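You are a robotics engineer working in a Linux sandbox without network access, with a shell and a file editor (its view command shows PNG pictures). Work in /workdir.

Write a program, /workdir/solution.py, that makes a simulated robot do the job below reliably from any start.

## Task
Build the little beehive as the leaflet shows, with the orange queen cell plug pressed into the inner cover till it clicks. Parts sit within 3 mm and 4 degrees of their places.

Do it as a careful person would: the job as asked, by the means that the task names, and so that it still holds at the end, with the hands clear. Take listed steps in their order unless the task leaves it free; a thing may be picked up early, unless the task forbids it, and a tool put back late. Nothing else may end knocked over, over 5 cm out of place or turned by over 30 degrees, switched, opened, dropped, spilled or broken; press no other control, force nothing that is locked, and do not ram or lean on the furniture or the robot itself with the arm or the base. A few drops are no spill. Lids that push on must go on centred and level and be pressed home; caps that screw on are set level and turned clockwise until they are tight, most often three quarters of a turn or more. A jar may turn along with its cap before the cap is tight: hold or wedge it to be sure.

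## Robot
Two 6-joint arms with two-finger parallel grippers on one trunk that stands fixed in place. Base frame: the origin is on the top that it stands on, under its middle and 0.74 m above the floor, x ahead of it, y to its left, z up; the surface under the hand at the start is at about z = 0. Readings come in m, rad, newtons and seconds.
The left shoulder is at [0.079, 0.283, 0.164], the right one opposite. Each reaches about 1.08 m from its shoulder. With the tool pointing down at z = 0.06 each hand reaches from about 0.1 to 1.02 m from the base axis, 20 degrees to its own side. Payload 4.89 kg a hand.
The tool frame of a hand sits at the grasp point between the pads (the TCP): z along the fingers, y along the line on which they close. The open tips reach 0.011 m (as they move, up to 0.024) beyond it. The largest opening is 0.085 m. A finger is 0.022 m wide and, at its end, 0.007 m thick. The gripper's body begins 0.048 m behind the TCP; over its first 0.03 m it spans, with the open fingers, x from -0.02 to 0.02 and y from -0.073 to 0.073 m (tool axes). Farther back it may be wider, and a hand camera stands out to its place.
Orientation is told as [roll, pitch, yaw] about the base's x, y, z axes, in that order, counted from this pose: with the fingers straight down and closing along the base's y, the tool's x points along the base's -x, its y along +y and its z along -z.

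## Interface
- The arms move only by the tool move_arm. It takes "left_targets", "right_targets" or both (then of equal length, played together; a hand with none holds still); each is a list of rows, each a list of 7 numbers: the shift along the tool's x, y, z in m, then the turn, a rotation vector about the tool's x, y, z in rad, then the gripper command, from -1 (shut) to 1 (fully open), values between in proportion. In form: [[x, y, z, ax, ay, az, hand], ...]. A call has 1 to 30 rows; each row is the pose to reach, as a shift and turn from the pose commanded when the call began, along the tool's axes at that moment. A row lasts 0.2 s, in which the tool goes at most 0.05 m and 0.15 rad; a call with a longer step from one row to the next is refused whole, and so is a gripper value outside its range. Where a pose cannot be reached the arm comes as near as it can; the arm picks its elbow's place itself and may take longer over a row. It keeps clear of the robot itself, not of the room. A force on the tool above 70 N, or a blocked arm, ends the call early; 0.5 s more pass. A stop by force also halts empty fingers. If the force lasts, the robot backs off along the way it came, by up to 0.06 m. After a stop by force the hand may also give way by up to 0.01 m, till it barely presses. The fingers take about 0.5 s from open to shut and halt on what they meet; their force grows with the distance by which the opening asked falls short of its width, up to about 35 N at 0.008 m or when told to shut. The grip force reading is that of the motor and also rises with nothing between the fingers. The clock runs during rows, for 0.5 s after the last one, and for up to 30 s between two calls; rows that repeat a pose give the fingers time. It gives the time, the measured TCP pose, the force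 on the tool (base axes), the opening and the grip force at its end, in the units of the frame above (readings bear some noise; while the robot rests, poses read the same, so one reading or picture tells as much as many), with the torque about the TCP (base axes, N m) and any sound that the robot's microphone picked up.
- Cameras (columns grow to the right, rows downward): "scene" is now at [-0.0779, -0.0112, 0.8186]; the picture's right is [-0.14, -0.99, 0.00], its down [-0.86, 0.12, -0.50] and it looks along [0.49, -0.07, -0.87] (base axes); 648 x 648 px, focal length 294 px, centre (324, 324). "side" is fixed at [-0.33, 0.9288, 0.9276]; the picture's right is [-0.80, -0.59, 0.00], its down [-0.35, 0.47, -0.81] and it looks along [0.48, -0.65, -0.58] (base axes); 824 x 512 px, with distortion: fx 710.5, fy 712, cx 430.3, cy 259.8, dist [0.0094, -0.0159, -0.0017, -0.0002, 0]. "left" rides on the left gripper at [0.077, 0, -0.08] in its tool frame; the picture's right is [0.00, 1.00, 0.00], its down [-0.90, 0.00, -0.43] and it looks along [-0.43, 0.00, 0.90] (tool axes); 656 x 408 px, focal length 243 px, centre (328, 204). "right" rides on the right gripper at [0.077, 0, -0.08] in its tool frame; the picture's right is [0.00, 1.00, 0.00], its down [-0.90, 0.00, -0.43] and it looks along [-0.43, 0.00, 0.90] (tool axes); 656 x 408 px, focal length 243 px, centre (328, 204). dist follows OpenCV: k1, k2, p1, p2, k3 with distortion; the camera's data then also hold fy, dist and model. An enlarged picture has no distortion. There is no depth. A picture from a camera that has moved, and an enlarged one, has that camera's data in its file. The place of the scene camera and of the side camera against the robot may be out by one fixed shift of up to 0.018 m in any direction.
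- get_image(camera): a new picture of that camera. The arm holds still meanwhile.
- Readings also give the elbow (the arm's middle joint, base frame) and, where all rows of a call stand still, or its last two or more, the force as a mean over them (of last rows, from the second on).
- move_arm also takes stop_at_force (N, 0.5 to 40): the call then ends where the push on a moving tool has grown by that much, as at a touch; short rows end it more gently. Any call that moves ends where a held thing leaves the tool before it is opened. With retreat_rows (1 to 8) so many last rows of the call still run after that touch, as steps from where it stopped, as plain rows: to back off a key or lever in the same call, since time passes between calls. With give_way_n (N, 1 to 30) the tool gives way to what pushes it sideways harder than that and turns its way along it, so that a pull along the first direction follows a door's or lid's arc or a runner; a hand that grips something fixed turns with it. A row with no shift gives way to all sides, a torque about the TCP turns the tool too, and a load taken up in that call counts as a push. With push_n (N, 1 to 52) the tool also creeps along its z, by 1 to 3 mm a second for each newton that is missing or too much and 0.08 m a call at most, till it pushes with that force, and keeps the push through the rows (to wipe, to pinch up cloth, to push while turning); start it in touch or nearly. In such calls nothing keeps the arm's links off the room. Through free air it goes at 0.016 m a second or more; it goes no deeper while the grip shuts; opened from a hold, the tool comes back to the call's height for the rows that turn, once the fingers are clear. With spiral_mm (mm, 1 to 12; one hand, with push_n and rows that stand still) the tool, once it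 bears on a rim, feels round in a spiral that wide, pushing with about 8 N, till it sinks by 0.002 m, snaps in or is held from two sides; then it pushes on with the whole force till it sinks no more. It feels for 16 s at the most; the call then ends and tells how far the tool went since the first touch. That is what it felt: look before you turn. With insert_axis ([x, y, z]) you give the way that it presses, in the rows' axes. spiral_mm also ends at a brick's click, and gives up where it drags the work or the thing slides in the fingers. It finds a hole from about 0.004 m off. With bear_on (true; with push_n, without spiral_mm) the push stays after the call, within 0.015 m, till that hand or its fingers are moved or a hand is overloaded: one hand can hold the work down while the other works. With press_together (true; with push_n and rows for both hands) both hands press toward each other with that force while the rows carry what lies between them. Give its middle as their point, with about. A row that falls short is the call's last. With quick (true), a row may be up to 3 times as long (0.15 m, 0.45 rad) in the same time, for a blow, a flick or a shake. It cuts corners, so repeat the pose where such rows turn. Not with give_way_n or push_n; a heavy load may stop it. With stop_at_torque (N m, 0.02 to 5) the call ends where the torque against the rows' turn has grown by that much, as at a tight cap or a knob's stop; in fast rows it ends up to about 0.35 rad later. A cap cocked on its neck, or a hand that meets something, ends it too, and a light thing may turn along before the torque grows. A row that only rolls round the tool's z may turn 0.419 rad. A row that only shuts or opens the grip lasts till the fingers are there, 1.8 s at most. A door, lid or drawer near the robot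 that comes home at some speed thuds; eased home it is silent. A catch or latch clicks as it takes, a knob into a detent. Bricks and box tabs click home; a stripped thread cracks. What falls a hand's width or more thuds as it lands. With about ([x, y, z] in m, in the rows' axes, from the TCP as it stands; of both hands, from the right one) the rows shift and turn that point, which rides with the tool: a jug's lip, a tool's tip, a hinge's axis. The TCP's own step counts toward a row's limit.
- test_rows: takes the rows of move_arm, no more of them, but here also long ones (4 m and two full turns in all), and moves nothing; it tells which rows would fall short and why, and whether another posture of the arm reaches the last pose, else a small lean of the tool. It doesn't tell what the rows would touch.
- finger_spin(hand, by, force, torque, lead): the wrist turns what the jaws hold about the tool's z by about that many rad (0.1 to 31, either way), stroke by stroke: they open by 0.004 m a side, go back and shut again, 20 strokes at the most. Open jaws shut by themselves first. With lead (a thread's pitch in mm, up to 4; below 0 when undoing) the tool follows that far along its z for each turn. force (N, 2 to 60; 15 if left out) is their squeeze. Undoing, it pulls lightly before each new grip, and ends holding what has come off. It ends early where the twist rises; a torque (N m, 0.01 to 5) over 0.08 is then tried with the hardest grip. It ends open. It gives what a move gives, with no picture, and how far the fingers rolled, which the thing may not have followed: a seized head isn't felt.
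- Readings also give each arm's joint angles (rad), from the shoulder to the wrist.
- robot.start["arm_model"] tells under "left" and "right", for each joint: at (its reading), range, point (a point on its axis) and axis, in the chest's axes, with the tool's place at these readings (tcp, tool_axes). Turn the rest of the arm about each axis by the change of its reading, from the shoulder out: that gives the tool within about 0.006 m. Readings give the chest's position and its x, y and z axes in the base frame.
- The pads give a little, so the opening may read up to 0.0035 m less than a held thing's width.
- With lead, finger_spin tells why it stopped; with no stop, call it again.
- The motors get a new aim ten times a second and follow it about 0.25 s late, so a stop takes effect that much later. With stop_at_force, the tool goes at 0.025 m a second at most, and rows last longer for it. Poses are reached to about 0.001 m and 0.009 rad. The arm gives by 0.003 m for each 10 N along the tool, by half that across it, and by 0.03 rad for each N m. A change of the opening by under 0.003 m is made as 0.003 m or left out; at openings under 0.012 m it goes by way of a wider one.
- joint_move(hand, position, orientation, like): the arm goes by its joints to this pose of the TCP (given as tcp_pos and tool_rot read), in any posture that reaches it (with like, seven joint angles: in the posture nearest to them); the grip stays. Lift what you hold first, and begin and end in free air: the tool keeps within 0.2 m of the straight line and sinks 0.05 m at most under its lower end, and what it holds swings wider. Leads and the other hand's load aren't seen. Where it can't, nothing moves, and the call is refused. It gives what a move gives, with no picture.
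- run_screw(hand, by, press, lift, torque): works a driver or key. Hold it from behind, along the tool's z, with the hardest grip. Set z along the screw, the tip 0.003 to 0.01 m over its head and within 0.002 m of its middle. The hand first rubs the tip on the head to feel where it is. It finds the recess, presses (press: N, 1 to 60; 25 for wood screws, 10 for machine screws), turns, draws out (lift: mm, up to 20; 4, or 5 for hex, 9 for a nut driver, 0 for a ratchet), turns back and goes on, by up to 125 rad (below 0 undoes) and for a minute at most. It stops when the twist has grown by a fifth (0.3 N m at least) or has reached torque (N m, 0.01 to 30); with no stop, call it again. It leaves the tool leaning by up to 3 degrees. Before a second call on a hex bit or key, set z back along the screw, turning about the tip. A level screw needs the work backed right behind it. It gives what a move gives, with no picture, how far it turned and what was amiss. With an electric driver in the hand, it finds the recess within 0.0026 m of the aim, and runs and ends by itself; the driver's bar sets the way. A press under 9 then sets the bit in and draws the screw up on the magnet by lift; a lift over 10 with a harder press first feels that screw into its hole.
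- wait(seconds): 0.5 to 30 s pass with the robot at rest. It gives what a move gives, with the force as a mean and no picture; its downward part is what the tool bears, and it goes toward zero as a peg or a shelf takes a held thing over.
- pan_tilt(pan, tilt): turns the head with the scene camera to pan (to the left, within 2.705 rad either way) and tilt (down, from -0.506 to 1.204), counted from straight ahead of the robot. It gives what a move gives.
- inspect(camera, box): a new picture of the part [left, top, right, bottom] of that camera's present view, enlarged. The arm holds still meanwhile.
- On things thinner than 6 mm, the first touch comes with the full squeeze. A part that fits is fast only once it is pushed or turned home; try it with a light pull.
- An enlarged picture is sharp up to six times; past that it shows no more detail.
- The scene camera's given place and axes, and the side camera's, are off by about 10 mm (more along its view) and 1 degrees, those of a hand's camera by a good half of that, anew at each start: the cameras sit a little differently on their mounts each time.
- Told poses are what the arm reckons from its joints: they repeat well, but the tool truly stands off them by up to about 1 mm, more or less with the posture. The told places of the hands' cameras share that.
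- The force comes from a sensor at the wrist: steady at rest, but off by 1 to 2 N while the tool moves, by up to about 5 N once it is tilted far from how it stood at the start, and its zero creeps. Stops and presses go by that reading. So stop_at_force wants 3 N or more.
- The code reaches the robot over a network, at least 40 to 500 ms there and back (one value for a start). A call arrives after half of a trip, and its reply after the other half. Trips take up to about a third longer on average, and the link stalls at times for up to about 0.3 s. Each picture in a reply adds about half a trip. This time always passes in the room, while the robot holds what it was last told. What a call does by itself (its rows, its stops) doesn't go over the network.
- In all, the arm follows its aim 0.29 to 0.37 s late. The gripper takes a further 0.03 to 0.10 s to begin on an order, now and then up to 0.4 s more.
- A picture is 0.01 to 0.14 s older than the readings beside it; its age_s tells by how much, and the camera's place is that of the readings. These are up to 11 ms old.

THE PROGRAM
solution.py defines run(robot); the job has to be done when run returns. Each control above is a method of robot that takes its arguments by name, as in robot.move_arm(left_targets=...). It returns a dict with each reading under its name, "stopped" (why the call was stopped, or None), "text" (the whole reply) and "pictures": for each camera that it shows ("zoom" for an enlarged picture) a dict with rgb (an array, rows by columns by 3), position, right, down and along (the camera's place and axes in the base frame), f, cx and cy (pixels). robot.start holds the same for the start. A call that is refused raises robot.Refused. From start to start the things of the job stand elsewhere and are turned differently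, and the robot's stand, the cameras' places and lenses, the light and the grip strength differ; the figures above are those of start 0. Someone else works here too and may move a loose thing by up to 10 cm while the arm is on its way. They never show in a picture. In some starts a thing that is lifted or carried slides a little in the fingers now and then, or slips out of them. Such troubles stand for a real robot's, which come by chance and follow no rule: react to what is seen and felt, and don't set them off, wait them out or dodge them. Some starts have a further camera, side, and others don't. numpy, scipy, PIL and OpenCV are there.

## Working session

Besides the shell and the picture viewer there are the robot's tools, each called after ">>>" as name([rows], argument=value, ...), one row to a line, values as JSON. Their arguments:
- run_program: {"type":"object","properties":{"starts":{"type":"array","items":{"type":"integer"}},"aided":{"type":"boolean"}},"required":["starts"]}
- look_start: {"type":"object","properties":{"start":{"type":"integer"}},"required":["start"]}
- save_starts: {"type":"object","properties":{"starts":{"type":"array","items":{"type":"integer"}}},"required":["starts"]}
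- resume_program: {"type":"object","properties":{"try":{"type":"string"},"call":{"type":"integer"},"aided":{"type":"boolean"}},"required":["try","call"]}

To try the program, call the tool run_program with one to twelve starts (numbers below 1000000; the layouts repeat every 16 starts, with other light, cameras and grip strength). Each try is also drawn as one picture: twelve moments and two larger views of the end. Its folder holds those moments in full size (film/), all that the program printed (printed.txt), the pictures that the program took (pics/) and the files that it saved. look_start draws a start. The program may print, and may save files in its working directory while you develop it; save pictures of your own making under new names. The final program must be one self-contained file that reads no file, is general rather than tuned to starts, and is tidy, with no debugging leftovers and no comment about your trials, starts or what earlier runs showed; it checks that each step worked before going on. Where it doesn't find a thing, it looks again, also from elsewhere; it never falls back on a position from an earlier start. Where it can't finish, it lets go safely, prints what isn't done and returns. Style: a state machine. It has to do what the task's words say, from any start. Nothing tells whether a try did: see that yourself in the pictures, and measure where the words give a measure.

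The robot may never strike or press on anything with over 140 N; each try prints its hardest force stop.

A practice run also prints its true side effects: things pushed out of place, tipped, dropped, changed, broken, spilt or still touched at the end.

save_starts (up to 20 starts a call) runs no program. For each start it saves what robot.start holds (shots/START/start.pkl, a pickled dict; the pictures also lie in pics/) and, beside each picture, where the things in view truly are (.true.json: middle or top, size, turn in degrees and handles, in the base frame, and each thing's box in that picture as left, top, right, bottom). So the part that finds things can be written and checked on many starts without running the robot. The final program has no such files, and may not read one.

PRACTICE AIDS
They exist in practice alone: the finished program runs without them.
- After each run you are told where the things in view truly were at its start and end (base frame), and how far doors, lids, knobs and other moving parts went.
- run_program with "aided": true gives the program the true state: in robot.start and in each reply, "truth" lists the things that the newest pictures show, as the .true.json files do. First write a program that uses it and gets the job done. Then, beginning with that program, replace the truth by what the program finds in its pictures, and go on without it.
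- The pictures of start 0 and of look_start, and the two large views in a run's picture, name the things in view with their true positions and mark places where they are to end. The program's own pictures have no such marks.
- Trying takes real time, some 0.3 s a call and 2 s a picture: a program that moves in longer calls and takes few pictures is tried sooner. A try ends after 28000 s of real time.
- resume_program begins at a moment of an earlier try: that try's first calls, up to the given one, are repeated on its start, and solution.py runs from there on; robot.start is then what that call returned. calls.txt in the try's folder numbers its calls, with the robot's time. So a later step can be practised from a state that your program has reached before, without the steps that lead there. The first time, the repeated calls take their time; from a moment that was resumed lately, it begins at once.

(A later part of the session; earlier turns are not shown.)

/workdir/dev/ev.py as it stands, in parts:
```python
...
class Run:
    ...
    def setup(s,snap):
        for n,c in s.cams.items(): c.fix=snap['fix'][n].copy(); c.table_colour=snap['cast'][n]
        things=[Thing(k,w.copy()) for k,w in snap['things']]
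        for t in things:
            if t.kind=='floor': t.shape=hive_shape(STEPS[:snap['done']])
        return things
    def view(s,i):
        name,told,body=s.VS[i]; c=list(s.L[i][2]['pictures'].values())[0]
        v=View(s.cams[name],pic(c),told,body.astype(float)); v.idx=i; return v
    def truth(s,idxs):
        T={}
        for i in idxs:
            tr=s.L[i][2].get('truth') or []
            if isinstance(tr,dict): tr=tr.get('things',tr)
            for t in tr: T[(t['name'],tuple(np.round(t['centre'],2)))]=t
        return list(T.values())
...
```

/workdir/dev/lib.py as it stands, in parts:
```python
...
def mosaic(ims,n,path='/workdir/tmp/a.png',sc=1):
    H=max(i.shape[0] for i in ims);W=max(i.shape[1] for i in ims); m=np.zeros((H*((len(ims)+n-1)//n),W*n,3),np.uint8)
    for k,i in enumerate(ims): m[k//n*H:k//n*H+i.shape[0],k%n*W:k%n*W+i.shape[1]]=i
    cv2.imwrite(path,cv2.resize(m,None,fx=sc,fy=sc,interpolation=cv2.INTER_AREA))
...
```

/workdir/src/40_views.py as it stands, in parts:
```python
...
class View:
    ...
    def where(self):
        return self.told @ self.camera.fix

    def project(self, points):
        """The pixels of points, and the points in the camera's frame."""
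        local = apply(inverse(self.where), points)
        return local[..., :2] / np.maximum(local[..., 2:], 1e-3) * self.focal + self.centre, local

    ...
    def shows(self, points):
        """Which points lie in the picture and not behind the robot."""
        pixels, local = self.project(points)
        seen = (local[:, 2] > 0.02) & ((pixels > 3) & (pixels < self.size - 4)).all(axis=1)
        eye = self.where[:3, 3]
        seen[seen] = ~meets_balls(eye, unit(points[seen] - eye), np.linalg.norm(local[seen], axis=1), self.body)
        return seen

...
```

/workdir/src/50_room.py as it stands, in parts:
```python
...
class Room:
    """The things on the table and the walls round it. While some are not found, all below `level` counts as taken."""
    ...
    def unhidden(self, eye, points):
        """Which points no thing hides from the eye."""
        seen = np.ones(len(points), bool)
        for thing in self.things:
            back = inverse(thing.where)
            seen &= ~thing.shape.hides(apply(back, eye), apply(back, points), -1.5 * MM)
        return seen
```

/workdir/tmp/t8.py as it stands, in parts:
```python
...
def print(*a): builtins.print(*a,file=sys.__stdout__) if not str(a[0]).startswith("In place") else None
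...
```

```bash
cd /workdir; cat > tmp/q9.py <<'E'
exec(open('/workdir/dev/ev.py').read().split("if __name__")[0])
ims=[]
for p in sorted(glob.glob('runs/018_*'))+sorted(glob.glob('runs/014_*'))[:4]:
    r=Run(p); e=[e for e in r.EV if e['name']=='_take_stock'][0]; A=r.setup(e['after'])
    T=[t for t in r.truth(e['views']) if t['name']=='cell block']
    if not T: print(p,'none'); continue
    t=T[0]; print(p,{k:v for k,v in t.items() if k!='box'})
    V=[r.view(i) for i in e['views']]; m=np.array(t['centre']); R=Room(); R.things=A
    V=sorted(V,key=lambda v:-float(v.shows(m[None])[0]&R.unhidden(v.where[:3,3],m[None])[0])*v.focal/np.linalg.norm(v.where[:3,3]-m))[:2]
    for v in V:
        px,loc=v.project(m); h=0.06*v.focal/loc[2]; sc=160/(2*h)
        ims.append(cv2.warpAffine(v.rgb,np.array([[sc,0,-(px[0]-h)*sc],[0,sc,-(px[1]-h)*sc]]),(160,160),flags=cv2.INTER_CUBIC)[:,:,::-1])
mosaic(ims,8)
E
OMP_NUM_THREADS=1 python tmp/q9.py | cut -c1-220
```

```text
runs/018_start164 {'name': 'cell block', 'centre': [0.226, -0.03, 0.017], 'size': [0.044, 0.044, 0.034], 'yaw': -90.0, 'tilt': 0, 'foot_top_z': [0.0, 0.034]}
runs/018_start165 {'name': 'cell block', 'centre': [0.226, -0.03, 0.017], 'size': [0.044, 0.044, 0.034], 'yaw': -90.0, 'tilt': 0, 'foot_top_z': [0.0, 0.034]}
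runs/018_start166 {'name': 'cell block', 'centre': [0.226, -0.13, 0.017], 'size': [0.044, 0.044, 0.034], 'yaw': -90.0, 'tilt': 0, 'foot_top_z': [0.0, 0.034]}
runs/018_start167 {'name': 'cell block', 'centre': [0.226, -0.13, 0.017], 'size': [0.044, 0.044, 0.034], 'yaw': -90.0, 'tilt': 0, 'foot_top_z': [0.0, 0.034]}
runs/018_start168 {'name': 'cell block', 'centre': [0.226, -0.18, 0.017], 'size': [0.044, 0.044, 0.034], 'yaw': -90.0, 'tilt': 0, 'foot_top_z': [0.0, 0.034]}
runs/018_start169 {'name': 'cell block', 'centre': [0.226, -0.03, 0.017], 'size': [0.044, 0.044, 0.034], 'yaw': -90.0, 'tilt': 0, 'foot_top_z': [0.0, 0.034]}
runs/018_start170 {'name': 'cell block', 'centre': [0.226, -0.13, 0.017], 'size': [0.044, 0.044, 0.034], 'yaw': -90.0, 'tilt': 0, 'foot_top_z': [0.0, 0.034]}
runs/018_start171 {'name': 'cell block', 'centre': [0.226, -0.23, 0.017], 'size': [0.044, 0.044, 0.034], 'yaw': -90.0, 'tilt': 0, 'foot_top_z': [0.0, 0.034]}
runs/018_start172 {'name': 'cell block', 'centre': [0.176, -0.18, 0.017], 'size': [0.044, 0.044, 0.034], 'yaw': -90.0, 'tilt': 0, 'foot_top_z': [0.0, 0.034]}
runs/018_start173 {'name': 'cell block', 'centre': [0.176, -0.03, 0.017], 'size': [0.044, 0.044, 0.034], 'yaw': -90.0, 'tilt': 0, 'foot_top_z': [0.0, 0.034]}
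runs/018_start174 {'name': 'cell block', 'centre': [0.226, -0.03, 0.017], 'size': [0.044, 0.044, 0.034], 'yaw': -90.0, 'tilt': 0, 'foot_top_z': [0.0, 0.034]}
runs/018_start175 {'name': 'cell block', 'centre': [0.226, -0.13, 0.017], 'size': [0.044, 0.044, 0.034], 'yaw': -90.0, 'tilt': 0, 'foot_top_z': [0.0, 0.034]}
runs/014_start128 {'name': 'cell block', 'centre': [0.226, -0.03, 0.017], 'size': [0.044, 0.044, 0.034], 'yaw': -90.0, 'tilt': 0, 'foot_top_z': [0.0, 0.034]}
runs/014_start129 {'name': 'cell block', 'centre': [0.226, 0.17, 0.017], 'size': [0.044, 0.044, 0.034], 'yaw': -90.0, 'tilt': 0, 'foot_top_z': [0.0, 0.034]}
runs/014_start130 {'name': 'cell block', 'centre': [0.226, -0.03, 0.017], 'size': [0.044, 0.044, 0.034], 'yaw': -90.0, 'tilt': 0, 'foot_top_z': [0.0, 0.034]}
runs/014_start131 {'name': 'cell block', 'centre': [0.226, -0.03, 0.017], 'size': [0.044, 0.044, 0.034], 'yaw': -90.0, 'tilt': 0, 'foot_top_z': [0.0, 0.034]}
```

View /workdir/tmp/a.png

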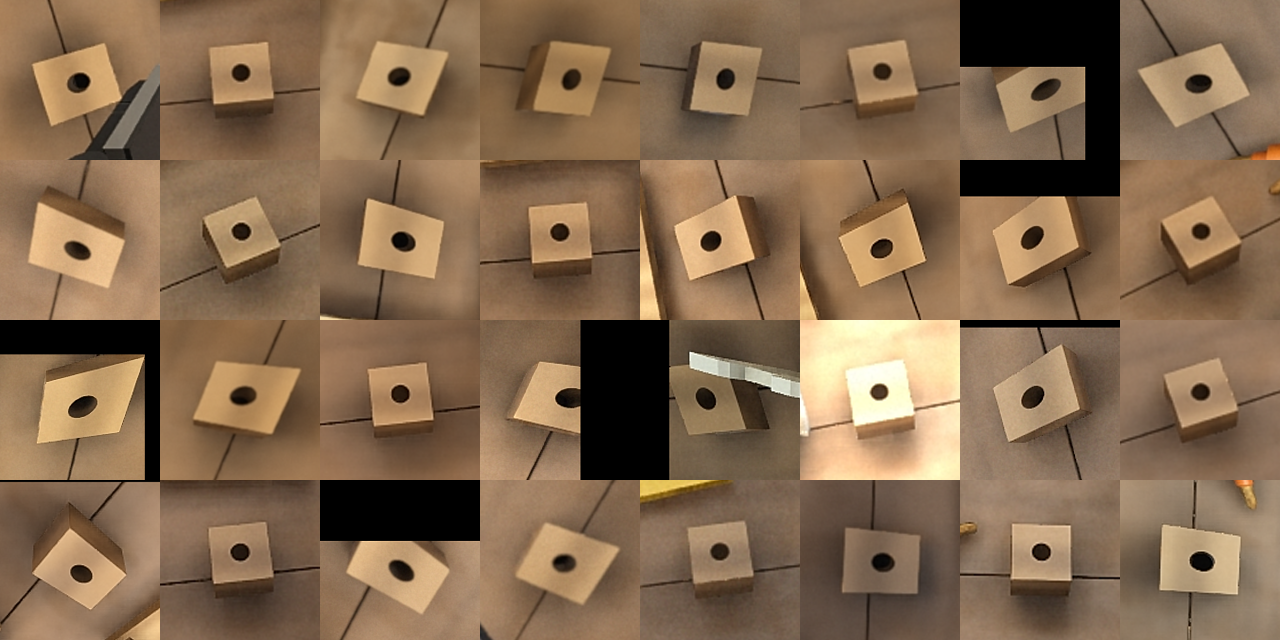

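```bash
cd /workdir; ls; wc -l src/* backup/solution_016.py; ls runs | tail -30; diff -r src backup/src_016 | head -300
```

```text
__pycache__
backup
build.sh
dev
mos.py
pics
runs
shots
show.py
solution.py
src
src_012
start0
tile.py
tmp
   223 src/10_geometry.py
   150 src/20_parts.py
   133 src/30_body.py
   199 src/40_views.py
   242 src/45_search.py
   138 src/50_room.py
   148 src/55_arms.py
   106 src/60_eyes.py
   216 src/65_survey.py
   263 src/70_grips.py
   334 src/80_job.py
  2116 backup/solution_016.py
  4268 total
015_start150
015_start151
016_start152
016_start153
016_start154
016_start155
016_start156
016_start157
016_start158
016_start159
016_start160
016_start161
016_start162
016_start163
017_start0
018_start164
018_start165
018_start166
018_start167
018_start168
018_start169
018_start170
018_start171
018_start172
018_start173
018_start174
018_start175
019_start165
020_start167
021_start170
diff -r src/70_grips.py backup/src_016/70_grips.py
5c5
< Grip = collections.namedtuple('Grip', 'tool entry width opening release flaw')
---
> Grip = collections.namedtuple('Grip', 'tool width opening release flaw')
13c13
< def pinches(rims, inward, across, width, depth, play=10, release=7, leans=LEANS, flaw=0.0, slant=0):
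---
> def pinches(rims, inward, across, width, depth, play=10, release=7, leans=LEANS, flaw=0.0):
16,17c16
<     Sizes are in mm and angles in degrees. Each finger stands off by `play` on its way in and by `release` on its way out.
<     With a slant the hand enters across the rim, and the part swings into line with the fingers as it is lifted.
---
>     Sizes are in mm and leans in degrees. Each finger stands off by `play` on its way in and by `release` on its way out.
20,21d18
<     side, opening = math.copysign(MM, slant), width + 2 * play + abs(slant) / 45 * (depth + width)
<     askew = shift(y=-side * width / 2) @ turn(x=slant * DEG) @ shift(y=side * (opening / 2 - play))
23c20
<     for lean, flip in itertools.product(leans, (0, math.pi)):
---
>     for rim, lean, flip in itertools.product(np.array(rims, float), leans, (0, math.pi)):
25,29c22,24
<         hand = shift(z=depth / 2 * MM) @ turn(y=lean * DEG) @ shift(z=reach) @ turn(z=flip)
<         for rim in np.array(rims, float):
<             base = shift(*rim * MM) @ axes
<             grips.append(Grip(base @ hand, base @ askew @ hand, width * MM, opening * MM, (width + 2 * release) * MM,
<                               flaw + np.linalg.norm(rim - rims[0]) / 45 + abs(lean) / 45))
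---
>         tool = shift(*(rim + inward * depth / 2) * MM) @ axes @ turn(y=lean * DEG) @ shift(z=reach) @ turn(z=flip)
>         grips.append(Grip(tool, width * MM, (width + 2 * play) * MM, (width + 2 * release) * MM,
>                           flaw + np.linalg.norm(rim - rims[0]) / 45 + abs(lean) / 45))
59d53
<             grips += [grip for end in (-1, 1) for grip in pinches([(11 * side, 71 * end, 94)], -side * X, UP, 12, 19, 6, 6, (0,), flaw=3)]
61a56
>         grips += [grip for end in (-1, 1) for grip in pinches([(11 * side, 71 * end, 94)], -side * X, UP, 12, 19, 6, 6, (0,), flaw=3)]
92c87
<             grips.append(Grip(tool, tool, width * MM, (width + 18) * MM, (width + 12) * MM, flaw + abs(slant - slants[0]) / 60))
---
>             grips.append(Grip(tool, width * MM, (width + 18) * MM, (width + 12) * MM, flaw + abs(slant - slants[0]) / 60))
101,120d95
< @functools.cache
< def scoops(kind):
<     """Slanting grips that get one finger under the rim of a flat part that has fallen."""
<     shares = np.array([0, -0.45, 0.45, -0.85, 0.85])
<     if kind.endswith('board'):
<         half = SHAPES[kind].high[0] / MM
<         rims = [([(x, 0, z) for x in half * shares[kind == 'entrance board' and not z:]], inward, Y, 8) for z, inward in ((0, UP), (BOARD_HEIGHT, -UP))]
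<         rims += [([(side * half, 0, 61 + z) for z in 58 * shares], -side * X, Y, 8) for side in (-1, 1)]
<     elif kind in ('frame', 'feeder'):
<         width = 16 if kind == 'frame' else 30
<         rims = [([(0, y, z) for y in 58 * shares], inward, X, across) for z, inward, across in ((0, UP, width), (FRAME_HEIGHT, -UP, 22))]
<         rims += [([(0, side * 60, z) for z in (40, 15, 62)], -side * Y, X, width) for side in (-1, 1)]
<     elif kind == 'cover':
<         rims = [([(x, 79 * side, 9) for x in 109 * shares], -side * Y, UP, 6) for side in (-1, 1)]
<     else:
<         rims = []
<     return [grip for rim, depth, slant in itertools.product(rims, (18, 10), (-45, -30, -17, 17, 30, 45))
<             for grip in pinches(*rim, depth, 3, 7, (0, -30, 30), 3 + abs(slant) / 30 + (18 - depth) / 6, slant)]
< 
< 
156c131
<         tool = thing.where @ grip.entry
---
>         tool = thing.where @ grip.tool
208,221d182
<     def openings(self, thing, arms):
<         """(cost, arm, thing, grip) for each grip that a hand reaches and that is not plainly blocked."""
<         grips, options = GRIPS[thing.kind] + ([] if any(arm.other.load for arm in arms) else scoops(thing.kind)), []
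<         entries = thing.where @ np.array([grip.entry for grip in grips])
<         for arm in arms:
<             joints = joints_for(arm.hand, entries)
<             efforts = 0.3 * np.linalg.norm((joints - REST) * JOINT_LEVER, axis=1) + 7 * max(0, -SIDES[arm.hand] * thing.middle[1])
<             for opening in {grip.opening for grip in grips}:
<                 chosen = np.flatnonzero(np.isfinite(efforts) & [grip.opening == opening for grip in grips])
<                 balls = balls_at(entries[chosen], hand_balls(round(opening / MM))[::3])
<                 roomy = np.minimum(self.room.gaps(balls, [thing], 0.001), balls[..., 2] - balls[..., 3]).min(axis=1) > -0.004
<                 options += [(grips[k].flaw + efforts[k], arm, thing, grips[k]) for k in chosen[roomy]]
<         return options
< 
226,227c187,191
<             base = self.burden(thing) + preference(thing)
<             options += [(base + cost, *rest) for cost, *rest in self.openings(thing, arms)]
---
>             grips, base = GRIPS[thing.kind], self.burden(thing) + preference(thing)
>             for arm in arms:
>                 joints = joints_for(arm.hand, thing.where @ np.array([grip.tool for grip in grips]))
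>                 effort = 0.3 * np.linalg.norm((joints - REST) * JOINT_LEVER, axis=1) + 7 * max(0, -SIDES[arm.hand] * thing.middle[1])
>                 options += [(base + grip.flaw + cost, arm, thing, grip) for grip, cost in zip(grips, effort) if np.isfinite(cost)]
diff -r src/80_job.py backup/src_016/80_job.py
86c86
<         way = way_in(thing.where @ grip.entry)
---
>         way = way_in(thing.where @ grip.tool)
104c104
<         way = way_in(thing.where @ grip.entry)
---
>         way = way_in(thing.where @ grip.tool)
113c113
<         if not -0.0045 < arm.width - grip.width < 0.003 + 0.03 * apart(grip.entry, grip.tool)[1]:
---
>         if not -0.0045 < arm.width - grip.width < 0.003:
```

```bash
cd /workdir; cat src/10_geometry.py src/20_parts.py
```

```text
import collections
import functools
import itertools
import math

import cv2
import numpy as np
from scipy.optimize import least_squares
from scipy.sparse.csgraph import dijkstra
from scipy.spatial import ConvexHull
from scipy.spatial.transform import Rotation

MM = 0.001
DEG = math.pi / 180
UP = np.array([0.0, 0.0, 1.0])


# ---------------------------------------------------------------- rigid poses (4 x 4 matrices)

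def pose(position=(0, 0, 0), rotation=None):
    matrix = np.eye(4)
    matrix[:3, 3] = position
    if rotation is not None:
        matrix[:3, :3] = rotation
    return matrix


def shift(x=0.0, y=0.0, z=0.0):
    return pose((x, y, z))


def turn(x=0.0, y=0.0, z=0.0):
    """The pose that turns by the rotation vector (x, y, z)."""
    return pose(rotation=Rotation.from_rotvec([x, y, z]).as_matrix())


def turns(axis, angles):
    """A batch of poses that turn about one coordinate axis."""
    i, j = (axis + 1) % 3, (axis + 2) % 3
    matrices = np.tile(np.eye(4), (len(angles), 1, 1))
    matrices[:, i, i] = matrices[:, j, j] = np.cos(angles)
    matrices[:, j, i] = np.sin(angles)
    matrices[:, i, j] = -np.sin(angles)
    return matrices


def inverse(matrix):
    return pose(-matrix[:3, :3].T @ matrix[:3, 3], matrix[:3, :3].T)


def apply(matrix, points):
    return np.asarray(points) @ matrix[:3, :3].T + matrix[:3, 3]


def twist(matrix):
    """Shift and rotation vector of a pose, as six numbers."""
    return np.r_[matrix[:3, 3], Rotation.from_matrix(matrix[:3, :3]).as_rotvec()]


def between(start, end, stride, swing=0.13):
    """Poses in even steps on the straight way from one pose to another, without the first."""
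    six = twist(inverse(start) @ end)
    count = max(1, math.ceil(np.linalg.norm(six[:3]) / stride), math.ceil(np.linalg.norm(six[3:]) / swing))
    return start @ from_twist(np.arange(1, count + 1)[:, None] / count * six)


def from_twist(six):
    """The pose for six such numbers, or a batch of poses for rows of them."""
    six = np.asarray(six, float)
    matrix = np.broadcast_to(np.eye(4), six.shape[:-1] + (4, 4)).copy()
    matrix[..., :3, :3], matrix[..., :3, 3] = Rotation.from_rotvec(six[..., 3:]).as_matrix(), six[..., :3]
    return matrix


def apart(first, second):
    """Distance and angle between two poses."""
    six = twist(inverse(first) @ second)
    return float(np.linalg.norm(six[:3])), float(np.linalg.norm(six[3:]))


def yaw_of(matrix):
    return math.atan2(matrix[1, 0], matrix[0, 0])


def wrap(angle):
    return (angle + math.pi) % (2 * math.pi) - math.pi


def unit(vectors):
    vectors = np.asarray(vectors, float)
    return vectors / np.maximum(np.linalg.norm(vectors, axis=-1, keepdims=True), 1e-12)


# ---------------------------------------------------------------- shapes made of convex pieces

def box_distance(points, low, high):
    """How far points lie outside a box along the axes (negative inside)."""
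    beyond = np.maximum(low - points, points - high)
    return np.linalg.norm(np.maximum(beyond, 0), axis=-1) + np.minimum(beyond.max(axis=-1), 0)


class Piece:
    """A convex solid of one colour, given by its corners in mm."""

    def __init__(self, colour, corners):
        self.colour = colour
        self.corners = np.unique(np.round(np.asarray(corners, float), 4), axis=0) * MM
        self.hull = ConvexHull(self.corners)
        self.planes = np.unique(np.round(self.hull.equations, 6), axis=0)
        self.low, self.high = self.corners.min(axis=0), self.corners.max(axis=0)

    def placed(self, where):
        return Piece(self.colour, apply(where, self.corners) / MM)

    def creases(self):
        """Each edge as its two ends and the normals of the two faces that meet there."""
        hull = self.hull
        for i, (triangle, neighbours) in enumerate(zip(hull.simplices, hull.neighbors)):
            for k, j in enumerate(neighbours):
                if j > i and hull.equations[i, :3] @ hull.equations[j, :3] < 0.9999:
                    start, end = self.corners[np.delete(triangle, k)]
                    yield start, end, hull.equations[i, :3], hull.equations[j, :3]

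    def depth(self, points):
        """How far points lie outside the piece (negative inside); a lower bound near corners."""
        return (points @ self.planes[:, :3].T + self.planes[:, 3]).max(axis=-1)

    def hides(self, eye, points, margin):
        at_eye = self.planes[:, :3] @ eye + self.planes[:, 3] - margin
        at_point = points @ self.planes[:, :3].T + self.planes[:, 3] - margin
        with np.errstate(divide='ignore', invalid='ignore'):
            crossing = at_eye / (at_eye - at_point)
        missed = ((at_eye > 0) & (at_point > 0)).any(axis=1)
        enter = np.where((at_eye > 0) & (at_point <= 0), crossing, 0).max(axis=1)
        leave = np.where((at_eye <= 0) & (at_point > 0), crossing, 1).min(axis=1)
        return ~missed & (enter < leave)


def block(colour, xs, ys, zs, bevel_x=(0, 0), bevel_y=(0, 0), bevel_z=0):
    """A box whose upper edges may be bevelled."""
    corners = list(itertools.product(xs, ys, (zs[0], zs[1] - bevel_z)))
    top_xs = (xs[0] + np.sign(xs[1] - xs[0]) * bevel_x[0], xs[1] - np.sign(xs[1] - xs[0]) * bevel_x[1])
    top_ys = (ys[0] + np.sign(ys[1] - ys[0]) * bevel_y[0], ys[1] - np.sign(ys[1] - ys[0]) * bevel_y[1])
    return Piece(colour, corners + list(itertools.product(top_xs, top_ys, zs[1:])))


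def round_piece(colour, profile, x=0.0):
    """An upright solid of revolution from (radius, height) pairs."""
    angles = np.arange(32) * math.pi / 16
    return Piece(colour, [(x + r * math.cos(a), r * math.sin(a), z) for r, z in profile for a in angles])


class Shape:
    """A rigid thing: its pieces, points along its edges and points on its faces."""

    def __init__(self, pieces, spacing=2.5):
        self.pieces = pieces
        self.corners = np.vstack([piece.corners for piece in pieces])
        self.low, self.high = self.corners.min(axis=0), self.corners.max(axis=0)
        self.lows, self.highs = np.array([(piece.low, piece.high) for piece in pieces]).transpose(1, 0, 2)
        self.slanted = np.array([piece.hull.volume < 0.97 * np.prod(piece.high - piece.low) for piece in pieces])
        self.middle = (self.low + self.high) / 2
        self.box = block(None, *np.c_[self.low, self.high] / MM)
        self.radius = float(np.linalg.norm(self.high - self.middle))
        self._sample_edges(spacing * MM)
        self._sample_faces(2 * spacing * MM)

    def depth(self, points):
        return np.min([piece.depth(points) for piece in self.pieces], axis=0)

    def gaps(self, points, radii, near):
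        """How far balls stay from the shape; a lower bound for those that are not near it."""
        gaps = box_distance(points, self.low, self.high) - radii
        close = gaps < near
        if close.any():
            points, radii = points[close], radii[close]
            each = box_distance(points, self.lows[:, None], self.highs[:, None]) - radii
            for k in np.flatnonzero(self.slanted & (each.min(axis=1) < near)):
                each[k] = np.maximum(each[k], self.pieces[k].depth(points) - radii)
            gaps[close] = each.min(axis=0)
        return gaps

    def _sample_edges(self, spacing):
        rows = []
        for piece in self.pieces:
            for start, end, first, second in piece.creases():
                length = np.linalg.norm(end - start)
                count = max(1, round(length / spacing))
                for part in (np.arange(count) + 0.5) / count:
                    rows.append(np.r_[start + part * (end - start), (end - start) / length, first, second, length / count])
        rows = np.array(rows)
        points, first, second = rows[:, :3], rows[:, 6:9], rows[:, 9:12]
        bare = ((self.depth(points + 0.2 * MM * first - 0.1 * MM * second) > 0)
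                & (self.depth(points + 0.2 * MM * second - 0.1 * MM * first) > 0))
        rows = np.random.default_rng(0).permutation(rows[bare])
        self.edge_points, self.edge_tangents, self.edge_lengths = rows[:, :3], rows[:, 3:6], rows[:, 12]
        self.edge_normals = rows[:, 6:12].reshape(-1, 2, 3)
        self.edge_sharp = np.einsum('ij,ij->i', rows[:, 6:9], rows[:, 9:12]) < 0.8

    def _sample_faces(self, spacing):
        random = np.random.default_rng(0)
        self.face_area = spacing ** 2
        points, normals, colours = [], [], []
        for piece in self.pieces:
            triangles = piece.corners[piece.hull.simplices]
            areas = np.linalg.norm(np.cross(triangles[:, 1] - triangles[:, 0],
                                            triangles[:, 2] - triangles[:, 0]), axis=1) / 2
            count = math.ceil(areas.sum() / self.face_area)
            chosen = np.searchsorted(np.cumsum(areas), (np.arange(count) + 0.5) / count * areas.sum())
            points.append(np.einsum('ij,ijk->ik', random.dirichlet(np.ones(3), count), triangles[chosen]))
            normals.append(piece.hull.equations[chosen, :3])
            colours += [piece.colour] * count
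        points, normals = np.vstack(points), np.vstack(normals)
        bare = random.permutation(np.flatnonzero(self.depth(points + 0.2 * MM * normals) > 0))
        self.face_points, self.face_normals = points[bare], normals[bare]
        self.face_colours = np.array(colours)[bare]

    def hides(self, eye, points, margin):
        """Which points the shape, grown by the margin, hides from the eye; all in the shape's frame."""
        hidden = self.box.hides(eye, points, margin)
        if hidden.any():
            hidden[hidden] = np.any([piece.hides(eye, points[hidden], margin) for piece in self.pieces], axis=0)
        return hidden


# ---------------------------------------------------------------- the kit, in mm
# The hive's frame: origin under the middle of the floor, x to the right and y to the back for
# someone who faces the landing board. Each part's origin lies under its middle.

TABLE, PINE, WHITE, YELLOW, BLUE, GREEN, RED, ORANGE, OTHER_COLOUR = range(9)
FLOOR_TOP, POST_TOP = 14, 136
BOARD_HEIGHT, NOTCH_FLOOR = 122, 100
NOTCHES = (-60, -20, 20, 60)
FRAME_HEIGHT, BAR_BOTTOM = 100, 88
COVER_TOP, KNOB_TOP, HOLE_X = 12, 28, -40
ROOF_TOP, HANDLE_TOP = 47, 67
PLUG_NECK, PLUG_TOP = 30, 42


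def floor_shape():
    pieces = [block(PINE, (-115, 115), (-85, 85), (0, FLOOR_TOP)), block(YELLOW, (-50, 50), (-115, -85), (0, 10))]
    for sx, sy in itertools.product((-1, 1), repeat=2):
        for xs, ys, bevel_x, bevel_y in (((91, 109), (61, 79), (2, 0), (2, 0)),
                                         ((85, 91), (71.8, 79), (0, 0), (2, 0)),
                                         ((101.8, 109), (55, 61), (2, 0), (0, 0)),
                                         ((85, 92.2), (55, 62.2), (0, 2), (0, 2))):
            pieces.append(block(PINE, np.multiply(xs, sx), np.multiply(ys, sy), (FLOOR_TOP, POST_TOP), bevel_x, bevel_y, 5))
    return Shape(pieces)


def toothed_board_shape(colour, entrance):
    pieces = [block(colour, (-90, 90), (-4, 4), (10 * entrance, NOTCH_FLOOR))]
    pieces += [block(colour, (21 * side, 90 * side), (-4, 4), (0, 10)) for side in (-1, 1) if entrance]
    limits = [-90] + [x + side * 12 for x in NOTCHES for side in (-1, 1)] + [90]
    for left, right in zip(limits[::2], limits[1::2]):
        bevels = (3 * (left > -90), 3 * (right < 90))
        pieces.append(block(colour, (left, right), (-4, 4), (NOTCH_FLOOR, BOARD_HEIGHT), bevels, bevel_z=6))
    return Shape(pieces)


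def frame_shape():
    return Shape([block(PINE, (-11, 11), (-71, 71), (BAR_BOTTOM, FRAME_HEIGHT)),
                  block(PINE, (-8, 8), (-60.5, 60.5), (0, 8)),
                  block(YELLOW, (-4, 4), (-54.5, 54.5), (8, BAR_BOTTOM))]
                 + [block(PINE, (-8, 8), (54.5 * side, 60.5 * side), (8, BAR_BOTTOM)) for side in (-1, 1)])


def feeder_shape():
    return Shape([block(GREEN, (-11, 11), (-71, 71), (BAR_BOTTOM, FRAME_HEIGHT)),
                  block(GREEN, (-15, 15), (-60, 60), (0, 76))]
                 + [block(GREEN, (-6, 6), (50 * side, 57 * side), (76, BAR_BOTTOM)) for side in (-1, 1)])


def cover_shape():
    return Shape([block(PINE, (-83.5, 83.5), (-61.5, 61.5), (0, 6)),
                  block(PINE, (-109, 109), (-79, 79), (6, COVER_TOP)),
                  round_piece(OTHER_COLOUR, ((11, COVER_TOP), (11, KNOB_TOP - 2), (9, KNOB_TOP))),
                  round_piece(OTHER_COLOUR, ((6.5, COVER_TOP), (6.5, COVER_TOP + 0.25)), HOLE_X)])


def roof_shape():
    pieces = [block(RED, (-113, 113), (-83, 83), (40, ROOF_TOP)), block(OTHER_COLOUR, (-34.5, 34.5), (-7.5, 7.5), (ROOF_TOP, HANDLE_TOP))]
    for side in (-1, 1):
        pieces.append(block(RED, (-118, 118), (83 * side, 88 * side), (0, ROOF_TOP), (-3, -3), (0, -2.5), ROOF_TOP))
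        pieces.append(block(RED, (113 * side, 118 * side), (-83, 83), (0, ROOF_TOP), (0, -3), (0, 0), ROOF_TOP))
    return Shape(pieces)


def plug_shape():
    return Shape([round_piece(ORANGE, ((11, PLUG_NECK), (11, PLUG_TOP - 1), (10, PLUG_TOP))),
                  round_piece(ORANGE, ((5.5, 18), (6, 19), (6, PLUG_NECK))),
                  round_piece(OTHER_COLOUR, ((1.5, 0), (4.2, 4), (4.2, 18)))], spacing=1.0)


def leaflet_shape():
    return Shape([Piece(WHITE, [(x, y + back, z) for x in (-210, 210) for y, z in ((-96, 0), (56, 263)) for back in (0, 3)]),
                  Piece(OTHER_COLOUR, [(x, y, z) for x in (-205, 205) for y, z in ((-92, 0), (96, 0), (20, 193))])], spacing=6)


SHAPES = {
    'floor': floor_shape(),
    'vent board': toothed_board_shape(WHITE, entrance=False),
    'side board': Shape([block(BLUE, (-59.5, 59.5), (-4, 4), (0, BOARD_HEIGHT))]),
    'entrance board': toothed_board_shape(YELLOW, entrance=True),
    'frame': frame_shape(),
    'feeder': feeder_shape(),
    'cover': cover_shape(),
    'plug': plug_shape(),
    'roof': roof_shape(),
    'leaflet': leaflet_shape(),
    'board rack': Shape([block(OTHER_COLOUR, (-55, 55), (-86, 86), (0, 26))], spacing=20),
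    'frame rack': Shape([block(OTHER_COLOUR, (-66, 66), (-45, 45), (0, 22))], spacing=20),
}
# For each kind: the colour that gives it away, and the height at which it stands when upright.
MARKS = {'floor': (PINE, 0), 'vent board': (WHITE, 8), 'side board': (BLUE, 8), 'entrance board': (YELLOW, 8),
         'frame': (PINE, 8), 'feeder': (GREEN, 0), 'cover': (PINE, 0), 'plug': (ORANGE, 0), 'roof': (RED, 0),
         'leaflet': (WHITE, 0)}
ALWAYS_LEVEL = ('floor', 'leaflet')
RACKS = {'board rack': ('vent board', 'side board', 'side board', 'entrance board'), 'frame rack': ('frame',) * 3}
SLOT_PITCH = {'board rack': np.array([0, 0.044, 0]), 'frame rack': np.array([0.046, 0, 0])}


class Thing:
    """A thing of some kind and where it is believed to be."""

    def __init__(self, kind, where, shape=None):
        self.kind, self.where, self.shape = kind, where, shape or SHAPES[kind]

    def at(self, where):
        return Thing(self.kind, where, self.shape)

    @property
    def middle(self):
        return apply(self.where, self.shape.middle)

    @property
    def corners(self):
        return apply(self.where, self.shape.box.corners)

    @property
    def bottom(self):
        return apply(self.where, self.shape.corners)[:, 2].min()


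class Step:
    """A step of the leaflet: a part, its place in the hive, and the turns about its upright that look the same."""

    def __init__(self, name, kind, x, y, z, yaw=0, symmetry=2):
        self.name, self.kind, self.seat = name, kind, shift(x * MM, y * MM, z * MM) @ turn(z=yaw * DEG)
        self.variants = self.seat @ turns(2, np.arange(symmetry) * 2 * math.pi / symmetry)


FRAME_SEAT, COVER_SEAT, ROOF_SEAT = FLOOR_TOP + NOTCH_FLOOR - BAR_BOTTOM, POST_TOP - 6, 120
STEPS = (
    Step('white vent board', 'vent board', 0, 67, FLOOR_TOP),
    Step('left blue side board', 'side board', -97, 0, FLOOR_TOP, yaw=90),
    Step('right blue side board', 'side board', 97, 0, FLOOR_TOP, yaw=90),
    Step('yellow entrance board', 'entrance board', 0, -67, FLOOR_TOP),
    Step('first wax frame', 'frame', NOTCHES[0], 0, FRAME_SEAT),
    Step('second wax frame', 'frame', NOTCHES[1], 0, FRAME_SEAT),
    Step('third wax frame', 'frame', NOTCHES[2], 0, FRAME_SEAT),
    Step('fondant feeder', 'feeder', NOTCHES[3], 0, FRAME_SEAT),
    Step('inner cover', 'cover', 0, 0, COVER_SEAT, symmetry=1),
    Step('queen cell plug', 'plug', HOLE_X, 0, COVER_SEAT + COVER_TOP - PLUG_NECK, symmetry=24),
    Step('roof', 'roof', 0, 0, ROOF_SEAT),
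)


def hive_shape(steps):
    """The floor with the parts of these steps in their places, without those that the cover hides."""
    covered = any(step.kind == 'cover' for step in steps)
    return Shape(SHAPES['floor'].pieces + [piece.placed(step.seat) for step in steps for piece in SHAPES[step.kind].pieces
                                           if not (covered and step.kind in ('frame', 'feeder'))])
```

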